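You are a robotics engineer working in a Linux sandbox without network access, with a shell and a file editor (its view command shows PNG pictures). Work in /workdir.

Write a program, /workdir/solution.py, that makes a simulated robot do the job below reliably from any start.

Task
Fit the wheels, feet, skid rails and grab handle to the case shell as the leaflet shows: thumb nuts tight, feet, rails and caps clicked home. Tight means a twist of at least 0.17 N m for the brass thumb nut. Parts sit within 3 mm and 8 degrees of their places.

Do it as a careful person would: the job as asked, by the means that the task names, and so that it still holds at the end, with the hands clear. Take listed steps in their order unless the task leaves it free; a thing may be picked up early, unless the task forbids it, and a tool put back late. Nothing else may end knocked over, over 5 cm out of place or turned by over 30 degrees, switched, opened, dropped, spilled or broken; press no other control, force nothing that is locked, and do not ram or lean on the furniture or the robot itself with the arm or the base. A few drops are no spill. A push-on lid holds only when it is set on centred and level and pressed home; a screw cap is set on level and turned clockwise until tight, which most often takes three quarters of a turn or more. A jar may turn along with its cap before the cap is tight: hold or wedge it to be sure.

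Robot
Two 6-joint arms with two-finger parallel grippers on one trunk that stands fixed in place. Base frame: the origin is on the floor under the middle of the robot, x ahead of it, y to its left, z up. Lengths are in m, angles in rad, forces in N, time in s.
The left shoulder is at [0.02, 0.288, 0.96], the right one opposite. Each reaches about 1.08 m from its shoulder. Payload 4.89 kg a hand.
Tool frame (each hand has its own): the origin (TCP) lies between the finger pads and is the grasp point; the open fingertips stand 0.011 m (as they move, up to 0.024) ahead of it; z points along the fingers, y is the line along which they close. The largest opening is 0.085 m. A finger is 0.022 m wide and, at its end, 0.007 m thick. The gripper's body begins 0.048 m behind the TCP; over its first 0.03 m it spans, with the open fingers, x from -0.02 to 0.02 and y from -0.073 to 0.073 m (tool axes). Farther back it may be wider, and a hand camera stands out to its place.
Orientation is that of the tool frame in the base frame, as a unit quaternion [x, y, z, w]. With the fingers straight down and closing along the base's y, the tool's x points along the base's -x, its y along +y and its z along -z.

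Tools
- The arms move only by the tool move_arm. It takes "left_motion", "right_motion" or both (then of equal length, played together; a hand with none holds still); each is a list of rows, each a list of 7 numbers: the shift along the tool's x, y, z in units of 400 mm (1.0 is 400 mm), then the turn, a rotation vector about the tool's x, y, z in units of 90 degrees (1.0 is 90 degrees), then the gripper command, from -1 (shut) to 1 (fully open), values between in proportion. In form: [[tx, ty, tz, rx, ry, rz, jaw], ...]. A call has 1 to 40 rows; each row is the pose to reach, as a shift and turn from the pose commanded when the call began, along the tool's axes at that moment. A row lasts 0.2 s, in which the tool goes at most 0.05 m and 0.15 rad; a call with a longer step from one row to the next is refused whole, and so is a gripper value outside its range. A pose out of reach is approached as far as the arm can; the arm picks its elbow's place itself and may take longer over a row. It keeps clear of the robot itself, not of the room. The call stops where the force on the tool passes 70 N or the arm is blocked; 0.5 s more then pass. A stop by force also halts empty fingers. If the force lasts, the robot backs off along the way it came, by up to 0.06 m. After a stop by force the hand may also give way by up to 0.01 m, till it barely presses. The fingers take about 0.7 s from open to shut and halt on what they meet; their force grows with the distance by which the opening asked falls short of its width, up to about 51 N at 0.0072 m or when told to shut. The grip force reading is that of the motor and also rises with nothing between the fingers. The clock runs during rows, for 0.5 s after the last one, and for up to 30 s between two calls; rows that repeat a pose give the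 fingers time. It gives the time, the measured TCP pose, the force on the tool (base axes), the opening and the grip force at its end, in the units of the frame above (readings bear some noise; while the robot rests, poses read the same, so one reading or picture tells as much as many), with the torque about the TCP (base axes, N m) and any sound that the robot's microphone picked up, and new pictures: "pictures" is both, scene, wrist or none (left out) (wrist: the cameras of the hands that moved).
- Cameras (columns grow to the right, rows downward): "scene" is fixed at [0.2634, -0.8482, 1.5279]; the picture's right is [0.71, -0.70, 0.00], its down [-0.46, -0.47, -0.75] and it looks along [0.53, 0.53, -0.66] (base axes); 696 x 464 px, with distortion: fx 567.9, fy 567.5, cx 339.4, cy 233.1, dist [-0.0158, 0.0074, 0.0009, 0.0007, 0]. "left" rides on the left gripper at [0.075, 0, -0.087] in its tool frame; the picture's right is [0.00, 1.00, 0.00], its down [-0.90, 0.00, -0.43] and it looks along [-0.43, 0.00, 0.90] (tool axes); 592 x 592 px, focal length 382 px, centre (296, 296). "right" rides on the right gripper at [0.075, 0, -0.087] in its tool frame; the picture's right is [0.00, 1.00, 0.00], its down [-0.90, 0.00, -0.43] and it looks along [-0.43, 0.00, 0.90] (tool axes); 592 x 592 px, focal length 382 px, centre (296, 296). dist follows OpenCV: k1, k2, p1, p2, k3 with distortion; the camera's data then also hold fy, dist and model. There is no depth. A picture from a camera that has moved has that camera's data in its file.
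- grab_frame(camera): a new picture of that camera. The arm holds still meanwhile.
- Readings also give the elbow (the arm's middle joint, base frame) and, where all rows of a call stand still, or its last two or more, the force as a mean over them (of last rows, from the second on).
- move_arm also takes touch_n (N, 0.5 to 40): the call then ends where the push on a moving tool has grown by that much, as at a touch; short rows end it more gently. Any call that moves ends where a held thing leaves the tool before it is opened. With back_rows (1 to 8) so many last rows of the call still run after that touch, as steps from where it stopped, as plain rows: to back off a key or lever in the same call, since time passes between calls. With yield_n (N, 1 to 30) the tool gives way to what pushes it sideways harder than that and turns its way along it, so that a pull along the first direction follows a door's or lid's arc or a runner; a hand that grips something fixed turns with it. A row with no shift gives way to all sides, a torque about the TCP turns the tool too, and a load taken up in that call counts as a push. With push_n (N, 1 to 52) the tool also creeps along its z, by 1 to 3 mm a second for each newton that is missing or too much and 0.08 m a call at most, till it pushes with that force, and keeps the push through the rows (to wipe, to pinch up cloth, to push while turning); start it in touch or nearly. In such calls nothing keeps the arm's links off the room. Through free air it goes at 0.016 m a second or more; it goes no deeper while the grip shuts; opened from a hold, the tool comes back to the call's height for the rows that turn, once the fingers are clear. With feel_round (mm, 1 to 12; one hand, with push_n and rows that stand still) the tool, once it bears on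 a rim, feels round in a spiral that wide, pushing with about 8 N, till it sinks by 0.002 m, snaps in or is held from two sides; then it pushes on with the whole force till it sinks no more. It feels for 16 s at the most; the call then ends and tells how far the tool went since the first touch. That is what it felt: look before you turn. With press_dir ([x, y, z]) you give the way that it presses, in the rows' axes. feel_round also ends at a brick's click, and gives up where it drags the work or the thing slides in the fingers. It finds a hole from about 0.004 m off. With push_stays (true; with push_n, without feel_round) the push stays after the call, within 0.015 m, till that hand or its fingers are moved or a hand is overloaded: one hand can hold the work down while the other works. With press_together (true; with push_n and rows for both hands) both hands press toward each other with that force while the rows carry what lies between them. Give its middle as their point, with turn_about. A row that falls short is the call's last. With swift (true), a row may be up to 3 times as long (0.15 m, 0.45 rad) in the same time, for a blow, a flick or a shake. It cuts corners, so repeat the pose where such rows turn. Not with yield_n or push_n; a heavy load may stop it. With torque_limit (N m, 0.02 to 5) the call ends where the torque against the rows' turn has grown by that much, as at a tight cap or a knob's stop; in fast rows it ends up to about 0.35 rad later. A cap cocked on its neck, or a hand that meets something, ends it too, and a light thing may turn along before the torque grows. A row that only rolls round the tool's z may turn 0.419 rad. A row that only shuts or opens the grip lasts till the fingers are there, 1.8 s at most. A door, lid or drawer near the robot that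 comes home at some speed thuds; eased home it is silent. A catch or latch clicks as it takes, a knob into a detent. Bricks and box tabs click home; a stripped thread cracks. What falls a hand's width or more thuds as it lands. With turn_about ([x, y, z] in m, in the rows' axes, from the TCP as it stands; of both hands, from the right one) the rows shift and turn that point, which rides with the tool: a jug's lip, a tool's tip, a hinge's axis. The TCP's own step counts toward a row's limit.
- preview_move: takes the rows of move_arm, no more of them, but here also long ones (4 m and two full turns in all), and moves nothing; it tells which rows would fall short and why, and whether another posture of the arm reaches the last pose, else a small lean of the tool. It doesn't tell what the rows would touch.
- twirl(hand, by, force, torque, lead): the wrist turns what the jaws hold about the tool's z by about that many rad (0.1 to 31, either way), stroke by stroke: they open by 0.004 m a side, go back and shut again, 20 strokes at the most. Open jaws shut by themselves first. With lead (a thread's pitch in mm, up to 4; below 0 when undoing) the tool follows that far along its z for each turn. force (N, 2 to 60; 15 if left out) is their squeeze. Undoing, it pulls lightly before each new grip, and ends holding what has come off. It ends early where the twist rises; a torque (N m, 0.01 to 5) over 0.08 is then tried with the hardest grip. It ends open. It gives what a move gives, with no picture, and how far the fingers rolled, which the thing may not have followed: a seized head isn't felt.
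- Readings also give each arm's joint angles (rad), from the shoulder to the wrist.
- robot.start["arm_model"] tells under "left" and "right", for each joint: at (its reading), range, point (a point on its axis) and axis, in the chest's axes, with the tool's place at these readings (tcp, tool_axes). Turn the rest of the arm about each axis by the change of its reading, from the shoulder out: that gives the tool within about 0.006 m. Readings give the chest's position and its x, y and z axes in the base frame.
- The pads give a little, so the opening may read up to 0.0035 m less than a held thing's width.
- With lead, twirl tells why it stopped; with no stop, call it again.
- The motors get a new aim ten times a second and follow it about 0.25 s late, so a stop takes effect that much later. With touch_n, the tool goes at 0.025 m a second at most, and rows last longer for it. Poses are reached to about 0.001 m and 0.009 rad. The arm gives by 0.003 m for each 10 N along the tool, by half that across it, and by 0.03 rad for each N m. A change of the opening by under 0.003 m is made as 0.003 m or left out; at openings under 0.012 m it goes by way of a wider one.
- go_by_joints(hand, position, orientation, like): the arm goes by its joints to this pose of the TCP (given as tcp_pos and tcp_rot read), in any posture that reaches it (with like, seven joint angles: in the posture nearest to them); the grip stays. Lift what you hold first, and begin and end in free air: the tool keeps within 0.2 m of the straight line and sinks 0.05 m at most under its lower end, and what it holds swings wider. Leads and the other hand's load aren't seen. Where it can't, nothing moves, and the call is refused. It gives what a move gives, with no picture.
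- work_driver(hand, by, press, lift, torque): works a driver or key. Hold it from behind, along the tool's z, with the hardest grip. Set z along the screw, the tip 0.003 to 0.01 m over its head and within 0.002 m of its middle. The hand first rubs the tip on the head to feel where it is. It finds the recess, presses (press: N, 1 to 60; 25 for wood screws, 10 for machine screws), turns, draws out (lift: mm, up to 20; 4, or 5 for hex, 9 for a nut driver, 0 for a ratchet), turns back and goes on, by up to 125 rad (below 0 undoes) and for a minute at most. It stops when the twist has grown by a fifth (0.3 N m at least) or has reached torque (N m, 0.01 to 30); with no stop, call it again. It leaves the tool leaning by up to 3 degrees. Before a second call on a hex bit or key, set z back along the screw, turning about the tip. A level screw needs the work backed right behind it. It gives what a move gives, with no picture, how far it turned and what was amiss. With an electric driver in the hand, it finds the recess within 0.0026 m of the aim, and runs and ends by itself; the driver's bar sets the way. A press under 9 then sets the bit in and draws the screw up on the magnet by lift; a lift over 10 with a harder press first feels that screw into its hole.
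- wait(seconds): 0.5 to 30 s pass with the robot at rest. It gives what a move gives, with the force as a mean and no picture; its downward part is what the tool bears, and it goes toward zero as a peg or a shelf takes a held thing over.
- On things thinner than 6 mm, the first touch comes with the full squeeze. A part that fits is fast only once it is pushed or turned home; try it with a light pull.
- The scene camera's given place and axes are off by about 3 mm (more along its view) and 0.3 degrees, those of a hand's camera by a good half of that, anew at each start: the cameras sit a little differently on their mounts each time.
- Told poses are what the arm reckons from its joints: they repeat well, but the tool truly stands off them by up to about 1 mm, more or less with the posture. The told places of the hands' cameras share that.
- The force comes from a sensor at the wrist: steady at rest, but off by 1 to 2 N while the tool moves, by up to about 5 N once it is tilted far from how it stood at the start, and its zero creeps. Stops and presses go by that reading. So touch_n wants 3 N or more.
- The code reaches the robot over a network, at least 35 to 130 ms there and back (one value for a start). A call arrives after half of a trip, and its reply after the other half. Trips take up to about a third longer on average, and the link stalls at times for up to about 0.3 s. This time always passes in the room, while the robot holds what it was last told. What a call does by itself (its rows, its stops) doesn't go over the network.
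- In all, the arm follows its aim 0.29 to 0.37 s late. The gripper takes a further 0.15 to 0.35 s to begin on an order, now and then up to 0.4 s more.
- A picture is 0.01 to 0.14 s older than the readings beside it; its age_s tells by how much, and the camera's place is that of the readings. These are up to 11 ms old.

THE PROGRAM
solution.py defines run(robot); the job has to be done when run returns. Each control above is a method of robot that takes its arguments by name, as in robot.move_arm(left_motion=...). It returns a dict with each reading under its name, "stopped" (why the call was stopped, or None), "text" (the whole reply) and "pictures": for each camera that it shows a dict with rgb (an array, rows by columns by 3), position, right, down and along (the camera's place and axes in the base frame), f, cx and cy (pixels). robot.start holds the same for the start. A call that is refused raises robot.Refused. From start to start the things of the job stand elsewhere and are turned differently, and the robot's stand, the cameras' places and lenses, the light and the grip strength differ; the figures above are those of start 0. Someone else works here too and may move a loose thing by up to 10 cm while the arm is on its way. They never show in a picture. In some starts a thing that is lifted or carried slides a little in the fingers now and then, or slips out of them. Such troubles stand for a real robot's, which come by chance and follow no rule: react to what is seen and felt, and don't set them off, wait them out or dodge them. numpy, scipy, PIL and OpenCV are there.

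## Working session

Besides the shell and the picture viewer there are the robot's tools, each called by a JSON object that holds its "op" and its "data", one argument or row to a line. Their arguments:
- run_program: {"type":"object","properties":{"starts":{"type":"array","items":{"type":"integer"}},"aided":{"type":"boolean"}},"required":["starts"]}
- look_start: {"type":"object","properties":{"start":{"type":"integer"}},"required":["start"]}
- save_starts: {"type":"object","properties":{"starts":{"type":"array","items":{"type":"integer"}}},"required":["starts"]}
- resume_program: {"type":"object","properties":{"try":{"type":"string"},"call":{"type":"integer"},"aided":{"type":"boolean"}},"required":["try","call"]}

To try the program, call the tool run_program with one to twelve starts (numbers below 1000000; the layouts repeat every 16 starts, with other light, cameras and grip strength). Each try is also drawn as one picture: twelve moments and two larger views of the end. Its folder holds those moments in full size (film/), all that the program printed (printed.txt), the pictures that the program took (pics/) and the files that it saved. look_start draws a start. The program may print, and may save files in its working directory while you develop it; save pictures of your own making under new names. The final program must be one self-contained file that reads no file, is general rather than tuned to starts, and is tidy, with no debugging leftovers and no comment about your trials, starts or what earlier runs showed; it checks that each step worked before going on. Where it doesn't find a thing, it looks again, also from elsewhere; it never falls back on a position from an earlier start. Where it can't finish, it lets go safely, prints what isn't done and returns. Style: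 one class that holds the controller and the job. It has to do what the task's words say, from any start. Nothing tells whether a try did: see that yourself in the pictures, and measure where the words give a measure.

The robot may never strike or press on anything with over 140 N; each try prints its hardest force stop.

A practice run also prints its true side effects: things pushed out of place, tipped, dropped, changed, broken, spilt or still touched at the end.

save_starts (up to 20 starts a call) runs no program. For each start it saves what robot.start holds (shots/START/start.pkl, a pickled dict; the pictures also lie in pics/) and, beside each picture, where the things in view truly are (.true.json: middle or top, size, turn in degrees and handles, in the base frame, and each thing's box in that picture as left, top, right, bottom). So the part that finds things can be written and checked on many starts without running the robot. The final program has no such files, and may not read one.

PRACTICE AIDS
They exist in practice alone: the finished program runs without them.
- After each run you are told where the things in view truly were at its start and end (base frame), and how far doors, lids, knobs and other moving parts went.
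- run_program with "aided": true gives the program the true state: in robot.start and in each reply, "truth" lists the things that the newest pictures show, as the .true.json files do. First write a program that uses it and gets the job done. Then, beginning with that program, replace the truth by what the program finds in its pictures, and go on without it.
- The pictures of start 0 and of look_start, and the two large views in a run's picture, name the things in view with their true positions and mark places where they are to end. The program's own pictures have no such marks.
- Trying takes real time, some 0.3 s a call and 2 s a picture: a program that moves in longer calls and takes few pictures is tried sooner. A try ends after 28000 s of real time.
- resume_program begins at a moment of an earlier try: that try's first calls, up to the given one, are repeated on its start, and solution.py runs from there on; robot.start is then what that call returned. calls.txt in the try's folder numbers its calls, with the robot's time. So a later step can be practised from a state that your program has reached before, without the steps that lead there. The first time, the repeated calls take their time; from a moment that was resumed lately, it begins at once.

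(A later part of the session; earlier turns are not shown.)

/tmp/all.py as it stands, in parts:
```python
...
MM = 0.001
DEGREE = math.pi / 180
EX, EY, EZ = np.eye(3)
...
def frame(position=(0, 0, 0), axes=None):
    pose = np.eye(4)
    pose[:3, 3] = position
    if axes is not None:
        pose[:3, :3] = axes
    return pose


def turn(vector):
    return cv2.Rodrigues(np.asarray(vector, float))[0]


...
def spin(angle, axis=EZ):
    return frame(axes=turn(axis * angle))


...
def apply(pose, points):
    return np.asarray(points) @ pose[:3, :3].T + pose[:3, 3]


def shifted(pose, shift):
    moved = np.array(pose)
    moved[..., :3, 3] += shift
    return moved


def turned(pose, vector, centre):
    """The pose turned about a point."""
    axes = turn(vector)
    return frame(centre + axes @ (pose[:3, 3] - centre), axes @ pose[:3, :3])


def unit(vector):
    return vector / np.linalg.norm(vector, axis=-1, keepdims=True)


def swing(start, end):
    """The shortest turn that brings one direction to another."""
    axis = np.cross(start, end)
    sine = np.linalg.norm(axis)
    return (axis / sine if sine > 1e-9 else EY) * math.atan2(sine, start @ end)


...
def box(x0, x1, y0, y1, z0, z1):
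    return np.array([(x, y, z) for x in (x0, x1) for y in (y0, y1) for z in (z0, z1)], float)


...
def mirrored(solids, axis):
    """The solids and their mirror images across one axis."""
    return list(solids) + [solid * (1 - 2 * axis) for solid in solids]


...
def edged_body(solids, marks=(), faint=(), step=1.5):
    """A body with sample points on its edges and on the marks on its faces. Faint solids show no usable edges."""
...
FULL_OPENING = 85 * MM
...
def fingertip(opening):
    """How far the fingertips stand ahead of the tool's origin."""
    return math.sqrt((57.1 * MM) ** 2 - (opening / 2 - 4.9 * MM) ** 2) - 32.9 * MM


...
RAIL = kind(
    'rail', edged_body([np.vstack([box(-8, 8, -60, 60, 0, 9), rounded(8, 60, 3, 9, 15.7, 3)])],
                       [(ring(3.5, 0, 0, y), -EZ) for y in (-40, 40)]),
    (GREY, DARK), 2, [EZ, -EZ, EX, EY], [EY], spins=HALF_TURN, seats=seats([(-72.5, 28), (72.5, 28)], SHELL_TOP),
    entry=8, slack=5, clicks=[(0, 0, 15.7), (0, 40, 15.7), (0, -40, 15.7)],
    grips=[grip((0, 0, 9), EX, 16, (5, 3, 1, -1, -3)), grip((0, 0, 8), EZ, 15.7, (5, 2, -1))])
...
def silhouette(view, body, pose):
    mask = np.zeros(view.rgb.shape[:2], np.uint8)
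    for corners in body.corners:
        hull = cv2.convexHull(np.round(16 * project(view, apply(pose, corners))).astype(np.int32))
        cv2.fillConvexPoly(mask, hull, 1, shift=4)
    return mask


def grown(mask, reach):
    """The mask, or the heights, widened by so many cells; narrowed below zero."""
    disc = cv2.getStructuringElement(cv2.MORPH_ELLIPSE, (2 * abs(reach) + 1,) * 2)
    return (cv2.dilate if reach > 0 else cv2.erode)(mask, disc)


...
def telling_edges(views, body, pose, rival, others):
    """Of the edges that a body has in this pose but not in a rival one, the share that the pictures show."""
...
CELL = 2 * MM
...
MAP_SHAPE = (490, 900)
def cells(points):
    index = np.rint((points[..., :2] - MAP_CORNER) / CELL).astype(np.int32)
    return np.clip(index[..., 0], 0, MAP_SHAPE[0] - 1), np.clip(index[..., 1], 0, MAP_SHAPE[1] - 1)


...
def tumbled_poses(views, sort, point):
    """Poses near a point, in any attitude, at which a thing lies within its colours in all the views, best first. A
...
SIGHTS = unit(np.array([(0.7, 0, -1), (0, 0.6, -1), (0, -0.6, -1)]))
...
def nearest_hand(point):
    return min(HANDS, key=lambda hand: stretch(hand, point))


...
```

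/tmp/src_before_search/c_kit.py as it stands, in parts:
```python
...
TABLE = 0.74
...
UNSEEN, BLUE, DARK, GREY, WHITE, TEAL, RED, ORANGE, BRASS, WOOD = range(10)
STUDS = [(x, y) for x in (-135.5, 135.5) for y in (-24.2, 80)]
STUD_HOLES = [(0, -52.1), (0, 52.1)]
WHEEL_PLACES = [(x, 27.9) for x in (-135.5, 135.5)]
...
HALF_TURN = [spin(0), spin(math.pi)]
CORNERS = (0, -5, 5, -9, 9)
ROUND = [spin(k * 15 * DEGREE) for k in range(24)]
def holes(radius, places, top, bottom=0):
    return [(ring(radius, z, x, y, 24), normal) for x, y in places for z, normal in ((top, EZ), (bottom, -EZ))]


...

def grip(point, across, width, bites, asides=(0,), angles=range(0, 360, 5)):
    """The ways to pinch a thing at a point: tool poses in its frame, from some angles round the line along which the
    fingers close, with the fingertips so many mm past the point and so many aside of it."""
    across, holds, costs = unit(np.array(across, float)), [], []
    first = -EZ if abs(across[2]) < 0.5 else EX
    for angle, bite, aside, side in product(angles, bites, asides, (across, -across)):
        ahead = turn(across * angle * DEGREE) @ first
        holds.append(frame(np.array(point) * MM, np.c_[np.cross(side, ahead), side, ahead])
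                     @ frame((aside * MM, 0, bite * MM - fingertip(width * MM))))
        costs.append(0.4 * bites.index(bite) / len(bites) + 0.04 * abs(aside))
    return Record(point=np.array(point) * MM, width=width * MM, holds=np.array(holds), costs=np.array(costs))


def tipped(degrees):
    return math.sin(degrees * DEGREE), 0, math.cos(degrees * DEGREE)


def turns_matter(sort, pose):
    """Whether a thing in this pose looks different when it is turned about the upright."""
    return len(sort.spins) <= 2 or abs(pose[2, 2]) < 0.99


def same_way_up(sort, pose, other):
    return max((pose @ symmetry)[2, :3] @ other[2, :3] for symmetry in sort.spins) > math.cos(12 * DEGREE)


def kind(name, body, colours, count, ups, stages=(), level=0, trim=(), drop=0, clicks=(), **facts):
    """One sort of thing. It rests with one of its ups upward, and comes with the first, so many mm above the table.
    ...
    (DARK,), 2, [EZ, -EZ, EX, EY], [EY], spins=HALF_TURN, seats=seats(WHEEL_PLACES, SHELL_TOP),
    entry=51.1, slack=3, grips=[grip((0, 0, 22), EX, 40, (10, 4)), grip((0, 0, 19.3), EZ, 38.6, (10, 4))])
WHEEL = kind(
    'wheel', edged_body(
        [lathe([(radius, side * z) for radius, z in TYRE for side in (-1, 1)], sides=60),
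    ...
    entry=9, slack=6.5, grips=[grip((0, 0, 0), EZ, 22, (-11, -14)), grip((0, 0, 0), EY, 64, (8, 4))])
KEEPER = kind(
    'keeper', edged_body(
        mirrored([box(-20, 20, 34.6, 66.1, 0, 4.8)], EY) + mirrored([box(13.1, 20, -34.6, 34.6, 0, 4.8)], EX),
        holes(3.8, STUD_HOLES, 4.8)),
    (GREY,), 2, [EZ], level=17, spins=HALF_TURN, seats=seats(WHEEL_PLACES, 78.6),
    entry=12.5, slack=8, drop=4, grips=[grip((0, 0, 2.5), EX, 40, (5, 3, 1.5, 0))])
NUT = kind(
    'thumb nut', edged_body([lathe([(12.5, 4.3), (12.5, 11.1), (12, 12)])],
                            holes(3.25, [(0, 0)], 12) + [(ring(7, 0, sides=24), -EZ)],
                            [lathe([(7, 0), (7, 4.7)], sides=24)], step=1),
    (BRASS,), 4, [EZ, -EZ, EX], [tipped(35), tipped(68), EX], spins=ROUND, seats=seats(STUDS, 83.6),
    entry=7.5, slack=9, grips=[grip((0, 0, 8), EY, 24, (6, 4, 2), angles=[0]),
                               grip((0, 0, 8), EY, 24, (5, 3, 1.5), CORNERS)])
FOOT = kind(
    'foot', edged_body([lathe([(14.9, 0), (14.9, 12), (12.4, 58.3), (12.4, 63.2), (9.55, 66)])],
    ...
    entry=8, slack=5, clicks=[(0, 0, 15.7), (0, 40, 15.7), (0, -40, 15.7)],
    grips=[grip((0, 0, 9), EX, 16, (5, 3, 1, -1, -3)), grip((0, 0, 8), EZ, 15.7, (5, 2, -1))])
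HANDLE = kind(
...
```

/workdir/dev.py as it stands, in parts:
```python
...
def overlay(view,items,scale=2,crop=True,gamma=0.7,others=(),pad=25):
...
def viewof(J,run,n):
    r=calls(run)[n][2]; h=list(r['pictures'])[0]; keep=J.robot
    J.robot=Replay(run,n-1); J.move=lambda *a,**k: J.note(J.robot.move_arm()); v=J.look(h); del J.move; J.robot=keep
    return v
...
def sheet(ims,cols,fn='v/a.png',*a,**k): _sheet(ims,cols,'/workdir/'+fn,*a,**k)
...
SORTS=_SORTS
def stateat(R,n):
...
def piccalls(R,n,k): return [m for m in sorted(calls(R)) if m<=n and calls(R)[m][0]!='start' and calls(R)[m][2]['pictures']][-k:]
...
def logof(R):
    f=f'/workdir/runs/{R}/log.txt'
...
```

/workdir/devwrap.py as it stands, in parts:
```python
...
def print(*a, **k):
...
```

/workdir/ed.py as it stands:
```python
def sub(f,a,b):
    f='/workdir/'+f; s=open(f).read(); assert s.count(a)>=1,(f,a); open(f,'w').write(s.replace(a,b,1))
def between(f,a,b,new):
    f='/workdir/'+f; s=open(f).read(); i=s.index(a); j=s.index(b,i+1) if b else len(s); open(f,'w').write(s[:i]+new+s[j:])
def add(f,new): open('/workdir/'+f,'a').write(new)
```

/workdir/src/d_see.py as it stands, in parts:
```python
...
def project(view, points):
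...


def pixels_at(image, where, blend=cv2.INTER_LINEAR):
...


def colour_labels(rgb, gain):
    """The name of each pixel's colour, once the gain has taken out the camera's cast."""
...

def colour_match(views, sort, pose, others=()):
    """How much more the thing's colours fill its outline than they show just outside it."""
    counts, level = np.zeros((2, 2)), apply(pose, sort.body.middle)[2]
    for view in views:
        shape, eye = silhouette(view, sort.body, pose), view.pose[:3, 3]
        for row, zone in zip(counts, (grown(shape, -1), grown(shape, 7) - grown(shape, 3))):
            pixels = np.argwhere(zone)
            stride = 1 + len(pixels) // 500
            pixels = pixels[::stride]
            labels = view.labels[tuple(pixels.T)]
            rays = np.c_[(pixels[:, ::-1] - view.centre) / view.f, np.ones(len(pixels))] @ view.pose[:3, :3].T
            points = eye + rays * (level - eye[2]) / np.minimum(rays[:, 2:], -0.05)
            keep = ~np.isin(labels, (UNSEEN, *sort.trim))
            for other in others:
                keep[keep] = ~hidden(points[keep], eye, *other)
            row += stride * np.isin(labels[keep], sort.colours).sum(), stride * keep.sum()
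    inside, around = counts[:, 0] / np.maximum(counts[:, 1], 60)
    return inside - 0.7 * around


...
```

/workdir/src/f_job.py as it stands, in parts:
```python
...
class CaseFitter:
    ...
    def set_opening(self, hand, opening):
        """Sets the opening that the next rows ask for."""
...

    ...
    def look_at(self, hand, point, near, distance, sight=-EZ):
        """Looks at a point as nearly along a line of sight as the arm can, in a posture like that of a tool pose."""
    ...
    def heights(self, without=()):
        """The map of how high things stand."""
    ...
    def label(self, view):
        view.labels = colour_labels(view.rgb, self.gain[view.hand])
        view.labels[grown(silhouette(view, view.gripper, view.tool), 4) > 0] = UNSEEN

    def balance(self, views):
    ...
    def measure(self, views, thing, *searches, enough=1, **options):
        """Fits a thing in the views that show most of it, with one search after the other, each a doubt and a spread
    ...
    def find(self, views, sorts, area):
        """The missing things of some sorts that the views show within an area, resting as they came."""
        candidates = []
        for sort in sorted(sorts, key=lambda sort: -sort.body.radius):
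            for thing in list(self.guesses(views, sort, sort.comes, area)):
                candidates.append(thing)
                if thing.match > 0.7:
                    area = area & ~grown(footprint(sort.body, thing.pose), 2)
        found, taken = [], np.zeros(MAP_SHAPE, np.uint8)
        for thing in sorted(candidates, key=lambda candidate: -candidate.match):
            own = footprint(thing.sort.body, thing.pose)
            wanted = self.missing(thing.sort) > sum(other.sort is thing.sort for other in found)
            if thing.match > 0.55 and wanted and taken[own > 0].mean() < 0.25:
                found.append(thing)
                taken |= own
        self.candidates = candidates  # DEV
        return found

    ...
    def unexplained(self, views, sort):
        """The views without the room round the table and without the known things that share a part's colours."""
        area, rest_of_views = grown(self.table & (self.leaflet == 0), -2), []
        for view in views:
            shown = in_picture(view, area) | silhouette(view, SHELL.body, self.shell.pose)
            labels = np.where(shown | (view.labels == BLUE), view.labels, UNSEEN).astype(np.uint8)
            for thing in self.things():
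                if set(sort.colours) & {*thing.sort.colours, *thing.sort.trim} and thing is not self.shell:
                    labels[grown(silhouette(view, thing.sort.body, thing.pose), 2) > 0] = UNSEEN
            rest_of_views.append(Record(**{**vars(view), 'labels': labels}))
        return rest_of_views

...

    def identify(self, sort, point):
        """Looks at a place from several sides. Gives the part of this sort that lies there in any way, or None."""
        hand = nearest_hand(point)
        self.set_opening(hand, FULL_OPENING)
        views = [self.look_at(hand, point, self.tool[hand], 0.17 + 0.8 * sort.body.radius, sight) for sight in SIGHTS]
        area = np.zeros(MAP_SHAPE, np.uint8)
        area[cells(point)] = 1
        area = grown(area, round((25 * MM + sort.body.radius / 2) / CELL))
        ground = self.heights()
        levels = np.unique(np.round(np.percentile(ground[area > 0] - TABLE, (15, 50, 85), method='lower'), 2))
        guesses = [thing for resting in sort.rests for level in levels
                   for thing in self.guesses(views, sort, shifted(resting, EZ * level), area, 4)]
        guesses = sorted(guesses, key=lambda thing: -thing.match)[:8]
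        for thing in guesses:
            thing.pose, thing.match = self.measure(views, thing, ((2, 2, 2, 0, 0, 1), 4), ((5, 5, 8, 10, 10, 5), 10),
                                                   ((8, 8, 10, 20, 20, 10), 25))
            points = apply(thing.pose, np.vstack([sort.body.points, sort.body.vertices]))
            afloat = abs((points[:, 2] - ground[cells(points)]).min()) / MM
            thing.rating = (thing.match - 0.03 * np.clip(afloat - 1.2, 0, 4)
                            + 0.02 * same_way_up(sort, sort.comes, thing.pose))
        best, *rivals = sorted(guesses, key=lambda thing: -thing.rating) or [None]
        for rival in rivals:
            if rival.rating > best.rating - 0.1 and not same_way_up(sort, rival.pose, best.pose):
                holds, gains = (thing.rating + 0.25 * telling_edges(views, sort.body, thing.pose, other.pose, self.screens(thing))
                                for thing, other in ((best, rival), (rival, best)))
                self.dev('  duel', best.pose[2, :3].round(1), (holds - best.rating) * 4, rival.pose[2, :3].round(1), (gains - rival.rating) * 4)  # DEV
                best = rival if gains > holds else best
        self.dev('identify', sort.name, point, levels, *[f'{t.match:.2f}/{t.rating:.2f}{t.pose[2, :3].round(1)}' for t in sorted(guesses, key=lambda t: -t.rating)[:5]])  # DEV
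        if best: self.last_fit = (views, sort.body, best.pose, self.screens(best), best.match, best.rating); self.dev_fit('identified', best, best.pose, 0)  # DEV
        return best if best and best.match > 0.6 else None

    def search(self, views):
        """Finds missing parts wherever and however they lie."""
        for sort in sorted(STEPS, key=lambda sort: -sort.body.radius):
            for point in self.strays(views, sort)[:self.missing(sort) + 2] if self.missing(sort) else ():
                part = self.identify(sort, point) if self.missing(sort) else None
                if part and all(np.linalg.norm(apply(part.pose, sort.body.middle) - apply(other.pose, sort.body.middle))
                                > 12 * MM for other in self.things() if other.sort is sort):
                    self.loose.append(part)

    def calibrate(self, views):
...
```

```bash
cd /workdir && cat > t.py <<'E'
from ed import *
between('src/c_kit.py','def grip(point','def tipped','''def grip(point, across, width, bites, asides=(0,), angles=range(0, 360, 5), alongs=(0,)):
    """The ways to pinch a thing at a point, or some mm along its y from there: tool poses in its frame, from some
    angles round the line along which the fingers close, with the fingertips so many mm past the point and so many
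    aside of it."""
    across, holds, costs = unit(np.array(across, float)), [], []
    first = -EZ if abs(across[2]) < 0.5 else EX
    for angle, bite, aside, along, side in product(angles, bites, asides, alongs, (across, -across)):
        ahead = turn(across * angle * DEGREE) @ first
        holds.append(frame((point + along * EY) * MM, np.c_[np.cross(side, ahead), side, ahead])
                     @ frame((aside * MM, 0, bite * MM - fingertip(width * MM))))
        costs.append(0.4 * bites.index(bite) / len(bites) + 0.04 * abs(aside) + 0.02 * along)
    return Record(point=np.array(point) * MM, width=width * MM, holds=np.array(holds), costs=np.array(costs))


''')
sub('src/c_kit.py','len(sort.spins) <= 2','len(sort.spins) < len(ROUND)')
sub('src/c_kit.py','''    entry=51.1, slack=3, grips=[grip((0, 0, 22), EX, 40, (10, 4)), grip((0, 0, 19.3), EZ, 38.6, (10, 4))])''',
'''    entry=51.1, slack=3,
    grips=[grip((0, 0, 22), EX, 40, (10, 4)), grip((0, 0, 19.3), EX, 40, (10, 2, -6), alongs=(0, 25, 48)),
           grip((0, 0, 19.3), EZ, 38.6, (10, 2, -6), alongs=(0, 25, 42))])''')
between('src/c_kit.py','KEEPER = kind(','NUT = kind','''KEEPER = kind(
    'keeper', edged_body(
        mirrored([box(-20, 20, 34.6, 66.1, -2.4, 2.4)], EY) + mirrored([box(13.1, 20, -34.6, 34.6, -2.4, 2.4)], EX),
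        holes(3.8, STUD_HOLES, 2.4, -2.4)),
    (GREY,), 2, [EZ], level=17, spins=HALF_TURN + [pose @ spin(math.pi, EX) for pose in HALF_TURN],
    seats=seats(WHEEL_PLACES, 81), entry=12.5, slack=8, drop=4,
    grips=[grip((0, 0, 0), EX, 40, (5, 3, 1.5, 0)), grip((0, 0, 0), EX, 40, (5, 1.5, 0), alongs=(25, 50))])
''')
sub('src/c_kit.py','''(BRASS,), 4, [EZ, -EZ, EX], [tipped(35), tipped(68), EX], spins=ROUND, seats=seats(STUDS, 83.6),
    entry=7.5, slack=9, grips=''','''(BRASS, WOOD), 4, [EZ, -EZ, EX], [tipped(35), tipped(68), EX], trim=(WHITE,), spins=ROUND,
    seats=seats(STUDS, 83.6), entry=7.5, slack=9,
    grips=''')
sub('src/c_kit.py','''
                               grip((0, 0, 8), EY, 24, (5, 3, 1.5), CORNERS)])''',''' grip((0, 0, 8), EY, 24, (5, 3, 1.5), CORNERS)])''')
sub('src/c_kit.py','''    grips=[grip((0, 0, 9), EX, 16, (5, 3, 1, -1, -3)), grip((0, 0, 8), EZ, 15.7, (5, 2, -1))])''',
'''    grips=[grip((0, 0, 9), EX, 16, (5, 3, 1, -1, -3)), grip((0, 0, 8), EX, 16, (5, 2, -1), alongs=(0, 25, 45)),
           grip((0, 0, 8), EZ, 15.7, (5, 2, -1), alongs=(0, 25, 48))])''')
sub('src/f_job.py','''                    labels[grown(silhouette(view, thing.sort.body, thing.pose), 2) > 0] = UNSEEN
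''','''                    labels[(grown(silhouette(view, thing.sort.body, thing.pose), 2) > 0) & explained] = UNSEEN
''')
sub('src/f_job.py','''                if set(sort.colours) & {*thing.sort.colours, *thing.sort.trim} and thing is not self.shell:
''','''                shared = {*sort.colours} & {*thing.sort.colours, *thing.sort.trim}
                if shared and thing is not self.shell:
                    explained = np.isin(labels, [*shared])
''')
sub('src/f_job.py','''            for thing in list(self.guesses(views, sort, sort.comes, area)):''','''            for thing in list(self.guesses(self.unexplained(views, sort) if self.shell else views, sort, sort.comes, area)):''')
between('src/f_job.py','    def identify(','    def search','''    def identify(self, sort, point):
        """Looks at a place from several sides. Gives the part of this sort that lies there in any way, or None."""
        hand = nearest_hand(point)
        self.set_opening(hand, FULL_OPENING)
        views = [self.look_at(hand, point, self.tool[hand], 0.17 + 1.3 * sort.body.radius, sight) for sight in SIGHTS]
        return self.recognise(self.unexplained(views, sort), sort, point)

    def recognise(self, views, sort, point):
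        """The part of a sort that the views show near a point, at rest or leaning on something, or None."""
        area = np.zeros(MAP_SHAPE, np.uint8)
        area[cells(point)] = 1
        area = grown(area, round((25 * MM + sort.body.radius / 2) / CELL))
        ground = self.heights()
        levels = np.unique(np.round(np.percentile(ground[area > 0] - TABLE, (15, 50, 85), method='lower'), 2))
        guesses = [thing for resting in sort.rests for level in levels
                   for thing in self.guesses(views, sort, shifted(resting, EZ * level), area, 4)]
        guesses = sorted(guesses, key=lambda thing: -thing.match)[:8]
        for thing in guesses:
            thing.pose, thing.match = self.measure(views, thing, ((2, 2, 2, 0, 0, 1), 4))
            thing.rating = thing.match + 0.02 * same_way_up(sort, sort.comes, thing.pose)
        for pose in tumbled_poses(views, sort, point):
            thing = Record(sort=sort, pose=pose)
            thing.pose, thing.match = self.measure(views, thing, ((2, 2, 2, 3, 3, 3), 5), ((5, 5, 5, 10, 10, 10), 12))
            thing.rating = thing.match - 0.05
            guesses.append(thing)
        for thing in guesses:
            points = apply(thing.pose, np.vstack([sort.body.points, sort.body.vertices]))
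            afloat, sunk = ((points[:, 2] - grown(ground, reach)[cells(points)]).min() / MM for reach in (1, -2))
            thing.rating -= 0.03 * np.clip(max(afloat, -sunk) - 1.2, 0, 4)
        best, *rivals = sorted(guesses, key=lambda thing: -thing.rating)
        for rival in rivals:
            if rival.rating > best.rating - 0.1 and not same_way_up(sort, rival.pose, best.pose):
                screens = self.screens(rival)
                holds, gains = (thing.rating + 0.25 * telling_edges(views, sort.body, thing.pose, other.pose, screens)
                                for thing, other in ((best, rival), (rival, best)))
                self.dev('  duel', best.pose[2, :3].round(1), (holds - best.rating) * 4, rival.pose[2, :3].round(1), (gains - rival.rating) * 4)  # DEV
                best = rival if gains > holds else best
        self.dev('identify', sort.name, point, f'=> {best.match:.2f}', best.pose[2, :3].round(2), '|', *[f'{t.match:.2f}/{t.rating:.2f}{t.pose[2, :3].round(1)}' for t in sorted(guesses, key=lambda t: -t.rating)[:4]])  # DEV
        self.last_fit = (views, sort.body, best.pose, self.screens(best), best.match, best.rating); self.dev_fit('identified', best, best.pose, 0)  # DEV
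        return best if best.match > 0.6 else None

''')
E
python t.py && cat > idt.py <<'E'
from dev import *
def event(R,n):
    l=next(l for l in logof(R) if l.startswith(f'[{n} ') and '] identify ' in l)
    m=re.search(r'identify ([a-z ]+) \[([^\]]*)\]',l); sort=SORTS[m[1]]; point=np.array(m[2].split(),float)
    J=stateat(R,n); J.held=None
    if not R.startswith('023') or True:
        J.loose=[p for p in J.loose if not(p.sort is sort and np.linalg.norm((apply(p.pose,sort.body.middle)-point)[:2])<0.03+sort.body.radius/2)]
    if int(R[:3])<=23:
        for p in J.loose+J.fitted:
            if p.sort is KEEPER:
                p.pose=p.pose@frame(EZ*0.0024)
                if hasattr(p,'seat'): p.seat=p.seat@frame(EZ*0.0024)
    V=[viewof(J,R,m) for m in piccalls(R,n,3)]
    return J,V,sort,point
def run_events(evs,cols=6,scale=1.0,quiet=True):
    ims=[]
    for R,n in evs:
        J,V,sort,point=event(R,n)
        J.dev=lambda *a: print(R[-2:],n,re.sub(' +',' ',' '.join(map(str,a)))[9:150]) if a[0]=='identify' or not quiet else None
        J.dev_fit=lambda *a:None
        t=time.time(); J.recognise(J.unexplained(V,sort),sort,point); t=time.time()-t
        for v in V:
            im=overlay(v,[(sort.body,J.last_fit[2])],scale=1,others=J.last_fit[3]); f=230/max(im.shape[:2])
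            im=overlay(v,[(sort.body,J.last_fit[2])],scale=f,others=J.last_fit[3])
            cv2.putText(im,f'{R[-2:]} {n} {t:.0f}s',(2,12),0,0.45,(255,0,0),1); ims.append(im)
    sheet(ims,cols)
if __name__=='__main__':
    run_events([(sys.argv[1]+'_start'+a.split('/')[0],int(a.split('/')[1])) for a in sys.argv[2:]])
E
python idt.py 023 37/35 37/258 45/42 45/59 41/126 41/144 36/136 47/37 36/968 37/184 39/94 47/256
```

```text
37 35 housing [0.81 0.17 0.76] => 0.65 [-0.86 0.04 -0.5 ] | 0.65/0.60[-0.9 0. -0.5] 0.52/0.47[ 0.5 -0. 0.9] 0.50/0.45[-0.5 -0. -0.9] 0.55/0.42[-1. 
37 258 housing [0.8 0.17 0.76] => 0.57 [-0.63 0. -0.77] | 0.57/0.52[-0.6 0. -0.8] 0.54/0.49[ 0.7 -0. 0.7] 0.54/0.49[-0.9 0. -0.5] 0.50/0.41[0.9 0. 0
45 42 housing [0.91 0.15 0.76] => 0.72 [0.29 0.3 0.91] | 0.72/0.67[0.3 0.3 0.9] 0.59/0.53[-0.9 -0.3 -0.2] 0.58/0.53[-0.9 0.3 0.3] 0.37/0.37[ 1. -0.
45 59 housing [0.89 0.15 0.79] => 0.75 [0.27 0.3 0.92] | 0.75/0.70[0.3 0.3 0.9] 0.74/0.69[-0.3 0.3 -0.9] 0.60/0.55[-0.9 -0.3 -0.2] 0.59/0.54[-0.9 0
41 126 housing [0.73 0.37 0.81] => 0.76 [0. 1. 0.] | 0.76/0.71[0. 1. 0.] 0.45/0.45[0. 1. 0.] 0.45/0.45[-0. 1. -0.] 0.26/0.26[ 1. -0. 0.]
41 144 housing [0.73 0.36 0.79] => 0.66 [ 0. -1. -0.] | 0.66/0.61[ 0. -1. -0.] 0.49/0.49[0. 1. 0.] 0.48/0.48[-0. 1. -0.] 0.27/0.27[ 1. -0. 0.]
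36 136 housing [ 0.74 -0.47 0.75] => 0.69 [-0.31 -0. 0.95] | 0.69/0.64[-0.3 -0. 1. ] 0.57/0.52[1. 0. 0.3] 0.45/0.40[ 0.1 0. -1. ] 0.43/0.38[ 1. -0. 
47 37 housing [ 0.72 -0.01 0.81] => 0.55 [ 0.24 0. -0.97] | 0.55/0.49[ 0.2 0. -1. ] 0.50/0.45[ 0.4 -0. 0.9] 0.41/0.43[-0. 0. 1.] 0.54/0.42[ 1. 0. -
36 968 handle [ 0.71 -0.08 0.79] => 0.74 [-0. 1. -0.07] | 0.74/0.74[-0. 1. -0.1] 0.68/0.51[-0. -1. 0.1] 0.59/0.42[ 0.1 1. -0. ] 0.23/0.23[-0. -0. -1
37 184 thumb nut [ 0.71 -0.07 0.75] => 0.81 [-0. -0. -1.] | 0.81/0.81[-0. -0. -1.] 0.87/0.80[-0. 0. 1.] 0.76/0.59[0.1 0.5 0.9] 0.70/0.55[-0.5 0. -0.
39 94 thumb nut [ 0.7 -0.33 0.75] => 0.84 [-0. -0. 1.] | 0.84/0.74[-0. -0. 1.] 0.84/0.67[-0. -0. 1.] 0.81/0.64[-0.1 0.1 -1. ] 0.71/0.54[0.2 0.3 0.9
47 256 wheel [ 0.94 -0.18 0.75] => 0.85 [ 0.09 -0.31 0.95] | 0.85/0.79[ 0.1 -0.3 0.9] 0.58/0.55[ 0.3 -0. 1. ] 0.53/0.48[0.3 0. 1. ] 0.43/0.45[ 1. -0
```

View /workdir/v/a.png

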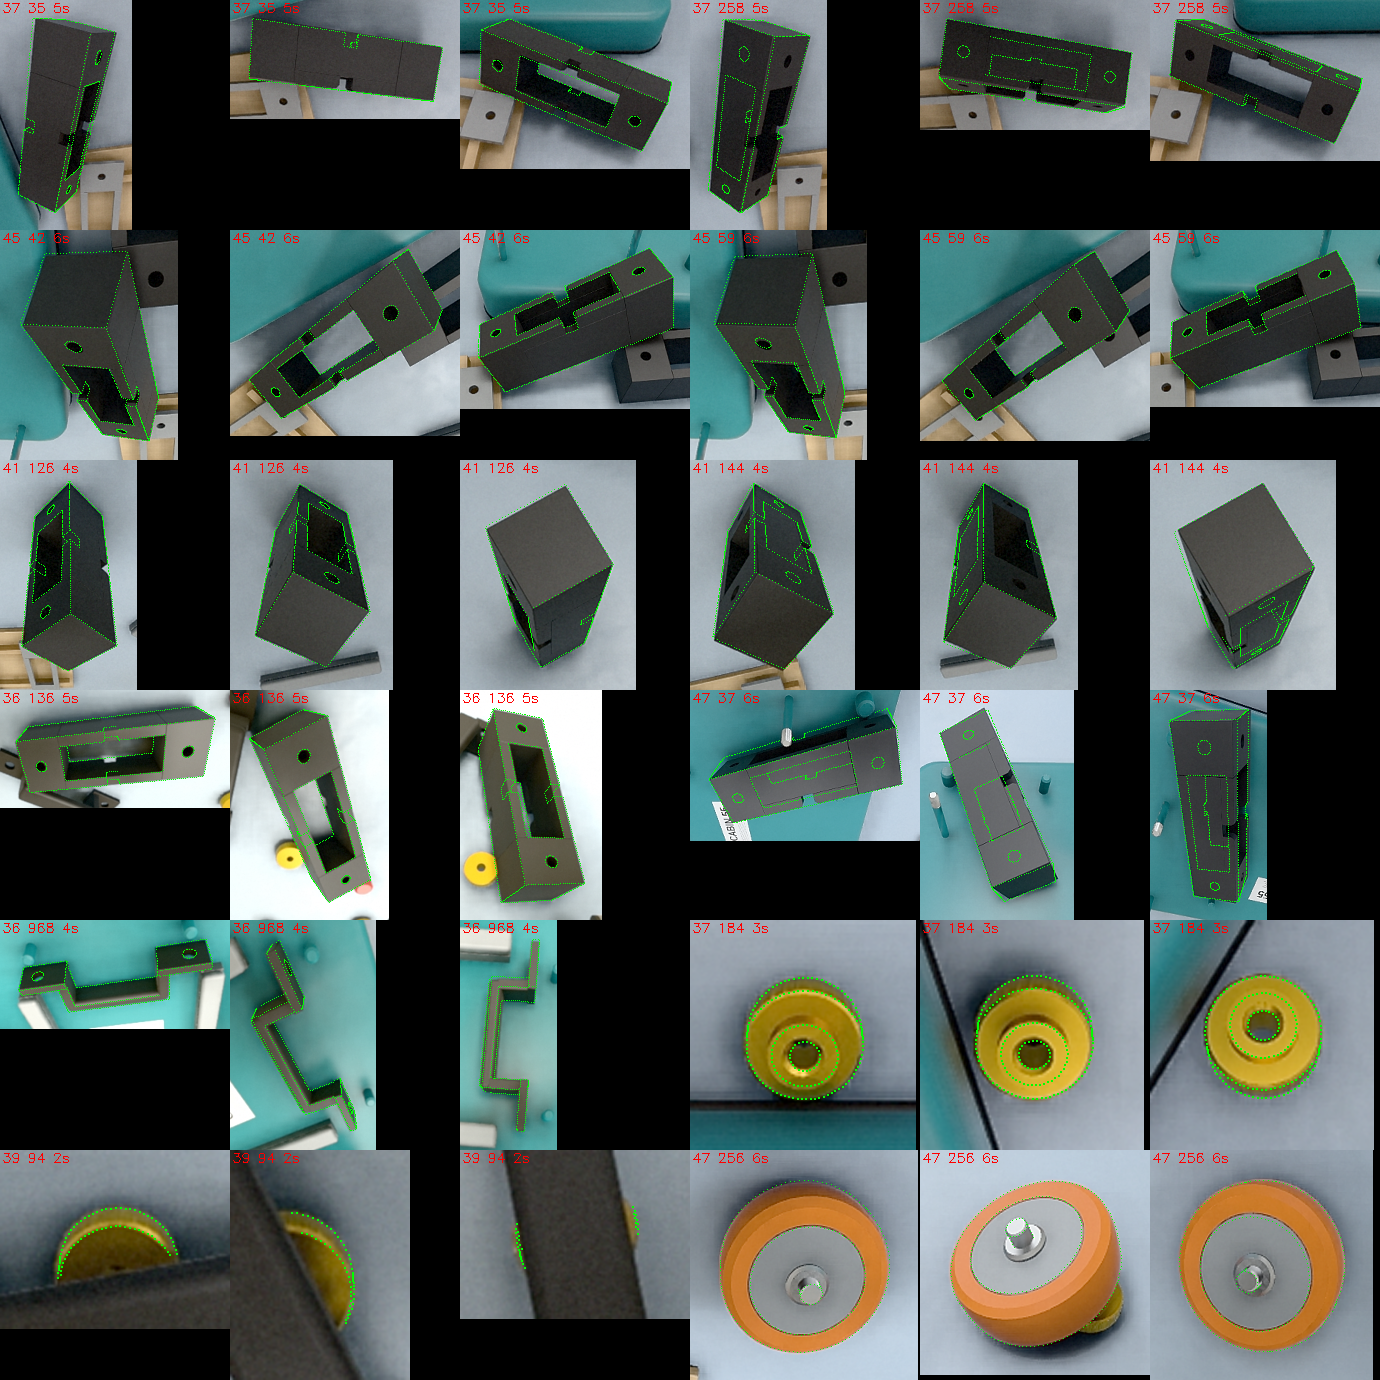

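```bash
cd /workdir && cat > t.py <<'E'
from ed import *
between('src/f_job.py','    def recognise(','    def search','''    def refined(self, views, sort, pose):
        """Things fitted from a rough pose: in any attitude and, if that is nearly a way of resting, in that way."""
        free = Record(sort=sort, pose=pose, bonus=-0.05)
        free.pose, free.match = self.measure(views, free, ((2, 2, 2, 3, 3, 3), 5), ((5, 5, 5, 10, 10, 10), 12))
        ups = [symmetry[:3, :3] @ resting[2, :3] for resting in sort.rests for symmetry in sort.spins]
        up = free.pose[:3, :3] @ max(ups, key=lambda way: way @ free.pose[2, :3])
        if up[2] < math.cos(10 * DEGREE):
            return [free]
        level = Record(sort=sort, pose=turned(free.pose, swing(up, EZ), apply(free.pose, sort.body.middle)), bonus=0)
        level.pose, level.match = self.measure(views, level, ((2, 2, 2, 0, 0, 1), 4))
        return [free, level]

    def recognise(self, views, sort, point):
        """The part of a sort that the views show near a point, at rest or leaning on something, or None."""
        area = np.zeros(MAP_SHAPE, np.uint8)
        area[cells(point)] = 1
        area = grown(area, round((25 * MM + sort.body.radius / 2) / CELL))
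        ground = self.heights()
        levels = np.unique(np.round(np.percentile(ground[area > 0] - TABLE, (15, 50, 85), method='lower'), 2))
        at_rest = [thing for resting in sort.rests for level in levels
                   for thing in self.guesses(views, sort, shifted(resting, EZ * level), area, 4)]
        poses = [thing.pose for thing in sorted(at_rest, key=lambda thing: -thing.match)[:6]]
        guesses = [thing for pose in poses + tumbled_poses(views, sort, point) for thing in self.refined(views, sort, pose)]
        first = max(guesses, key=lambda thing: thing.match).pose
        for axis, quarters in product(first[:3, :2].T, (1, 2, 3)):
            guesses += self.refined(views, sort, turned(first, axis * quarters * math.pi / 2, apply(first, sort.body.middle)))
        bounds = grown(ground, 1), grown(ground, -2)
        for thing in guesses:
            points = apply(thing.pose, np.vstack([sort.body.points, sort.body.vertices]))
            afloat, sunk = ((points[:, 2] - heights[cells(points)]).min() / MM for heights in bounds)
            thing.rating = (thing.match + thing.bonus - 0.03 * np.clip(max(afloat, -sunk) - 1.2, 0, 4)
                            + 0.02 * same_way_up(sort, sort.comes, thing.pose)
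                            - (0.3 * mistoned(views, thing.pose) if sort is RAIL else 0))
        best, *rivals = sorted(guesses, key=lambda thing: -thing.rating)
        for rival in rivals:
            if rival.rating > best.rating - 0.1 and not same_way_up(sort, rival.pose, best.pose):
                screens = self.screens(rival)
                holds, gains = (thing.rating + 0.25 * telling_edges(views, sort.body, thing.pose, other.pose, screens)
                                for thing, other in ((best, rival), (rival, best)))
                self.dev('  duel', best.pose[2, :3].round(1), (holds - best.rating) * 4, rival.pose[2, :3].round(1), (gains - rival.rating) * 4)  # DEV
                best = rival if gains > holds else best
        self.dev('identify', sort.name, point, f'=> {best.match:.2f}/{best.rating:.2f}', best.pose[2, :3].round(2), '|', *[f'{t.match:.2f}/{t.rating:.2f}{t.pose[2, :3].round(1)}' for t in sorted(guesses, key=lambda t: -t.rating) if not same_way_up(sort, t.pose, best.pose)][:2])  # DEV
        self.last_fit = (views, sort.body, best.pose, self.screens(best), best.match, best.rating); self.dev_fit('identified', best, best.pose, 0)  # DEV
        return best if best.match > 0.6 else None

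''')
sub('src/d_see.py','def colour_match(','''def mistoned(views, pose):
    """The share of a rail's upper side that is pale where this pose has its dark base, or the other way round."""
    spots = [(x, 0, 0, -1) for x in (-5, 5)] + [(x, 15.7, 0, 1) for x in (-3, 3)]
    spots += [(8 * side, z, side, 0) for side in (-1, 1) for z in (3, 6, 12)]
    points = np.array([(x, y, z) for x, z, *normal in spots if normal @ pose[2, [0, 2]] > 0.5
                       for y in range(-50, 51, 20)]).reshape(-1, 3)
    if not len(points):
        return 0
    tones = np.array([pixels_at(view.tones, project(view, apply(pose, points * MM))[None])[0] for view in views])
    return np.mean((tones > 105) != (points[:, 2] > 9))


def colour_match(''')
sub('src/f_job.py','''        view.labels = colour_labels(view.rgb, self.gain[view.hand])
''','''        view.labels = colour_labels(view.rgb, self.gain[view.hand])
        view.tones = view.rgb[..., 1] * self.gain[view.hand][1]
''')
E
python t.py; python idt.py 023 37/35 37/258 45/42 45/59 41/126 41/144 36/136 47/37 41/79 47/133 39/124 41/228
```

```text
37 35 housing [0.81 0.17 0.76] => 0.67/0.62 [-0.86 -0.04 0.51] | 0.65/0.60[-0.9 0. -0.5] 0.53/0.48[ 0.5 0. -0.9]
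37 258 housing [0.8 0.17 0.76] => 0.70/0.65 [-0.75 -0. 0.66] | 0.68/0.63[ 0.8 -0. -0.7] 0.57/0.52[-0.6 0. -0.8]
45 42 housing [0.91 0.15 0.76] => 0.72/0.67 [0.29 0.3 0.91] | 0.73/0.68[ 0.3 -0.3 -0.9] 0.73/0.68[-0.3 0.3 -0.9]
45 59 housing [0.89 0.15 0.79] => 0.75/0.70 [0.27 0.3 0.92] | 0.74/0.69[-0.3 0.3 -0.9] 0.74/0.69[ 0.3 -0.3 -0.9]
41 126 housing [0.73 0.37 0.81] => 0.79/0.79 [-0. -1. -0.] | 0.26/0.26[ 1. -0. 0.] 0.25/0.25[1. 0. 0.]
41 144 housing [0.73 0.36 0.79] => 0.73/0.73 [ 0. -1. 0.] | 0.27/0.27[1. 0. 0.] 0.26/0.26[ 1. -0. 0.]
36 136 housing [ 0.74 -0.47 0.75] => 0.73/0.68 [-0.31 0. -0.95] | 0.69/0.64[-0.3 -0. 1. ] 0.57/0.52[1. 0. 0.3]
47 37 housing [ 0.72 -0.01 0.81] => 0.79/0.74 [0.94 0.01 0.33] | 0.77/0.72[-0.9 0. -0.3] 0.54/0.49[1. 0. 0.]
41 79 rail [0.76 0.51 0.75] => 0.83/0.85 [0. 0. 1.] | 0.73/0.60[ 0.7 -0. 0.7] 0.79/0.57[1. 0. 0.]
47 133 rail [0.66 0.29 0.75] => 0.72/0.73 [-0. 0. 1.] | 0.71/0.51[ 1. 0. -0.] 0.70/0.50[-1. -0. -0.]
39 124 housing [0.82 0.3 0.81] => 0.76/0.76 [-0. 1. -0.] | 0.31/0.31[1. 0. 0.] 0.31/0.31[ 1. 0. -0.]
41 228 wheel [ 0.99 -0.46 0.75] => 0.77/0.72 [-0.01 -0.07 -1. ] | 0.43/0.42[0.3 0. 1. ] 0.40/0.40[ 1. -0. -0.]
```

View /workdir/v/a.png

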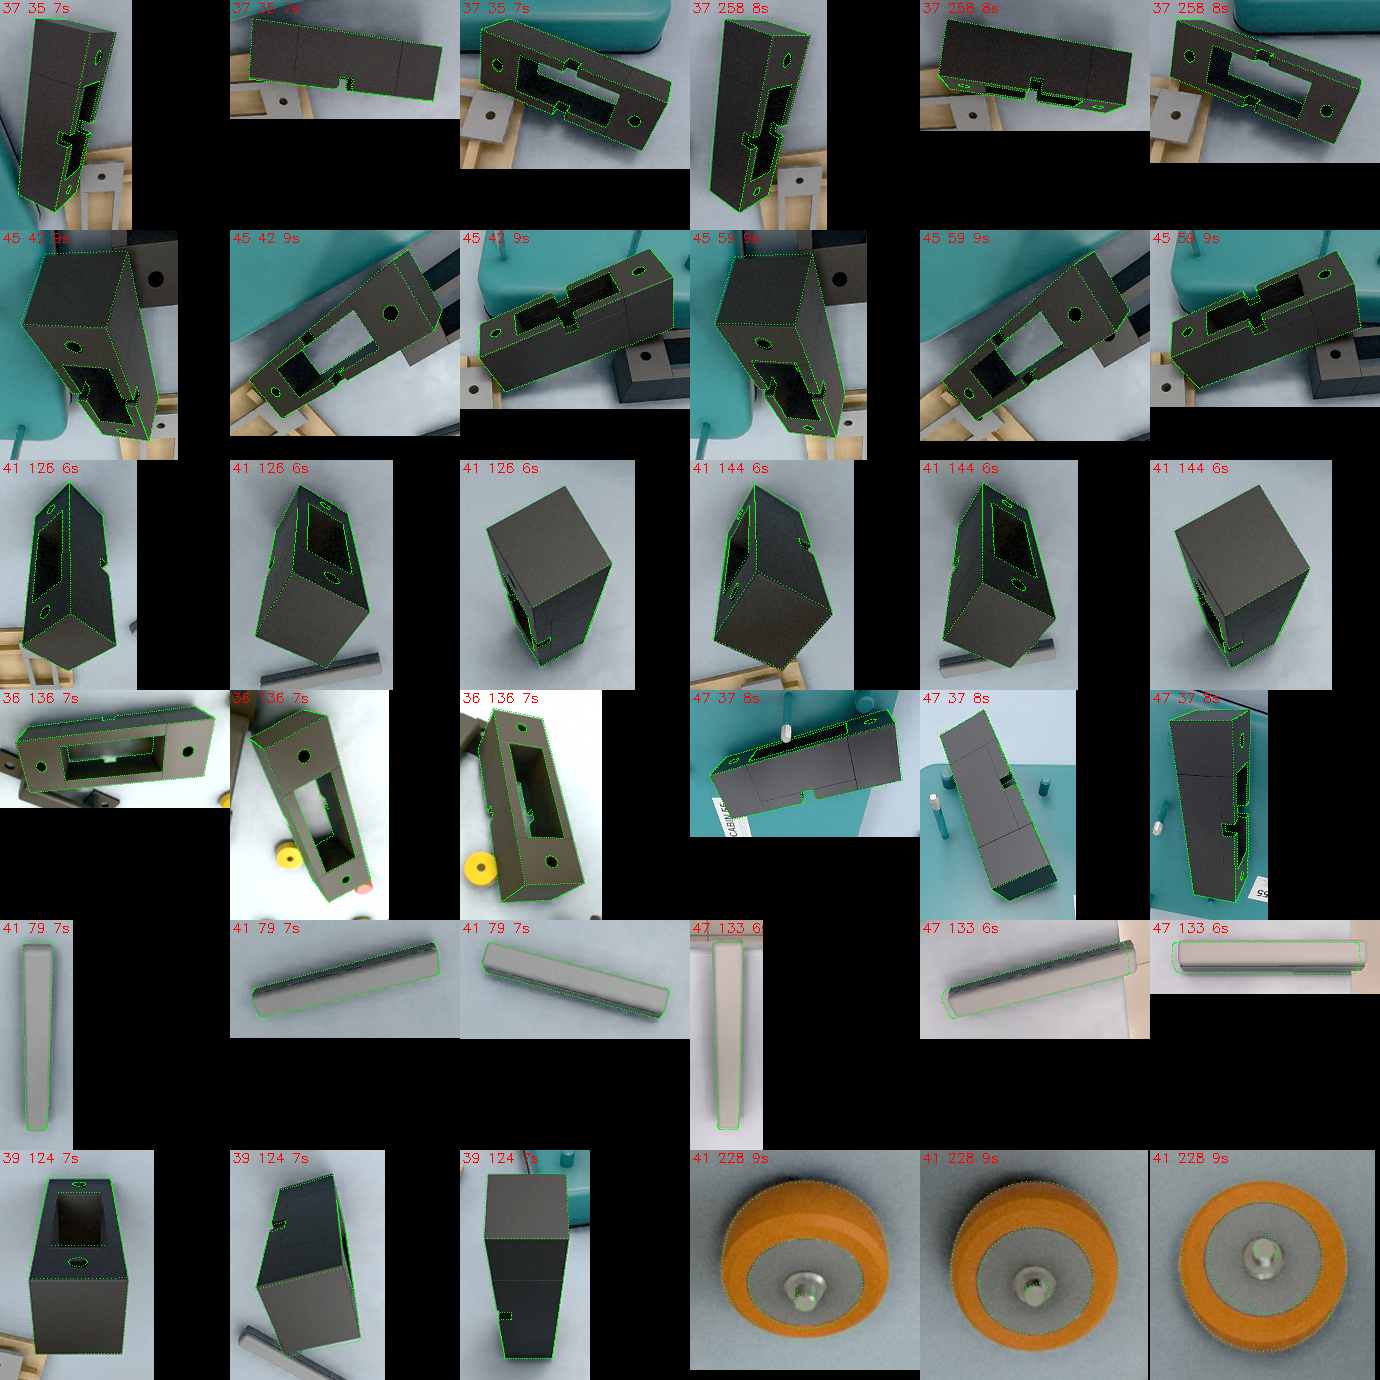

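```bash
cd /workdir && for s in 33 37 42 47; do echo == $s; grep -n "fingers met\|fingers missed" runs/023_start$s/log.txt | head -3; n=$(grep -n "fingers met\|fingers missed" runs/023_start$s/log.txt | head -1 | cut -d: -f1); sed -n "$((n-4)),$((n))p" runs/023_start$s/log.txt | cut -c1-160; grep "^    housing\|^    rail" runs/023_start$s/log.txt | head -12 | tr -s ' ' | tr '\n' '|'; echo; done; grep -l "fingers met\|fingers missed\|not where it was" runs/0*/printed.txt runs/0*/log.txt | tr '\n' ' '
```

```text
== 33
41:Setback: the fingers met something beside the housing
[25 100s] fitted housing e0.85 c0.87 [-0.45  0.06  0.32] [-0.04 -0.03  0.17] 
[25 100s] ===== housing
[25 100s] plan housing right 0.384 lean 15.0
[29 120s] seen housing e0.79 c0.87 [ 1.03 -1.06  0.  ] [ 0.   -0.    0.01] 
Setback: the fingers met something beside the housing
 rail 0.84 up 1.00 [844.2 443.1 747.9] 97.1| housing 0.86 up 1.00 [771.3 268.5 759.3] 82.3| housing 0.88 up 1.00 [799.3 168.7 759.3] 93.1| rail 0.89 up 1.00 [1019.2 387.2 747.9] 72.2| housing 0.86 up 1.00 [807.5 74.5 799.3] -93.7| rail 0.81 up 1.00 [844.1 442.7 747.9] 97.3| rail 0.86 up 1.00 [1019.3 387.2 747.9] 72.5| housing 0.84 up 1.00 [769. 210.1 758.8] 91.9|
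== 37
59:Setback: the fingers met something beside the housing
    rail         0.86 up  1.00 [759.  330.9 747.9] 94.5
[45 200s] ===== survey
[45 200s] plan housing left 0.009 lean 0.0
[48 216s] seen housing e0.90 c0.86 [-0.14 -0.67  0.  ] [ 0.    0.   -0.07] 
Setback: the fingers met something beside the housing
 housing 0.89 up 1.00 [710.2 463. 759.3] 157.2| rail 0.85 up 1.00 [961. 395.8 747.8] 114.9| rail 0.88 up 1.00 [759.2 331.3 747.9] 94.3| housing 0.84 up 1.00 [714.2 219.5 759.3] 47.3| housing 0.81 up 1.00 [710. 462.6 759.3] 157.2| rail 0.87 up 1.00 [960.8 395.2 747.8] 114.8| rail 0.86 up 1.00 [759. 330.9 747.9] 94.5| rail 0.87 up 1.00 [961. 395.3 747.8] 114.8| rail 0.80 up 1.00 [758.9 331.3 747.8] 94.6| housing 0.80 up 1.00 [668.8 429. 758.9] 157.2| housing 0.80 up 1.00 [852. 85.4 799.3] -90.2| rail 0.86 up 1.00 [960.6 395. 747.8] 114.9|
== 42
74:Setback: the fingers missed the housing
[48 195s] ===== housing
[48 195s] plan housing right 0.197 lean 10.0
[52 215s] seen housing e0.88 c0.73 [-0.7  -1.51 -0.  ] [0.  0.  0.1] 
[55 222s] gripped housing e0.10 c-0.02 [ 0.28  0.1  -0.06] [0.17 0.12 0.26] open 0.0
Setback: the fingers missed the housing
 rail 0.75 up 1.00 [751.1 370.4 747.9] 86.7| housing 0.80 up 1.00 [765.4 264.7 759.3] 91.9| rail 0.61 up 1.00 [695.5 315. 747.8] 88.7| housing 0.75 up 1.00 [758.4 187. 759.3] 96.9| rail 0.77 up 1.00 [751.4 371.3 747.9] 86.8| rail 0.65 up 1.00 [695.9 315.2 747.8] 88.3| housing 0.73 up 1.00 [758.4 186.9 759.3] 96.9| housing 0.85 up 1.00 [826.8 109.9 798. ] 92.8|
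== 47
101:Setback: the fingers missed the thumb nut
[92 359s] identified cap e0.86 c0.88 [0. 0. 0.] [0. 0. 0.] 
[92 359s] shift thumb nut right 0.0 from [0. 0. 1.] to [0. 0. 1.] tilt 0.0
[94 369s] seen thumb nut e0.81 c0.88 [ 0.18 -0.03  0.  ] [ 0.   -0.   -0.05] 
[97 375s] gripped thumb nut e0.40 c0.00 [-0.34 -0.51 -0.08] [-0.01 -0.01  0.05] open 0.0
Setback: the fingers missed the thumb nut
 rail 0.88 up 1.00 [748.7 416.2 747.9] 166.9| rail 0.89 up 1.00 [699.3 294.2 747.8] 76.4| housing 0.92 up 1.00 [930.7 434.7 759.3] 48.6| housing 0.85 up 1.00 [719.3 122.2 759.3] 84.4| rail 0.83 up 1.00 [748. 415.8 747.9] 166.6| rail 0.84 up 1.00 [698.6 294.4 747.8] 76.6| housing 0.88 up 1.00 [930.9 434. 759.3] 48.4| housing 0.70 up 0.28 [718.5 -4.3 806. ] -162.8| housing 0.76 up 1.00 [757.2 -86.2 799.3] -67.9| rail 0.86 up 1.00 [748.4 415.6 747.9] 166.3| rail 0.77 up 1.00 [698.7 294.3 747.8] 77.3| housing 0.81 up 0.00 [718.2 153.3 799.4] 54.7|
runs/014_start19/printed.txt runs/018_start19/printed.txt runs/020_start19/printed.txt runs/022_start32/printed.txt runs/023_start33/printed.txt runs/023_start36/printed.txt runs/023_start37/printed.txt runs/023_start41/printed.txt runs/023_start42/printed.txt runs/023_start47/printed.txt runs/023_start33/log.txt runs/023_start36/log.txt runs/023_start37/log.txt runs/023_start41/log.txt runs/023_start42/log.txt runs/023_start47/log.txt 
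```

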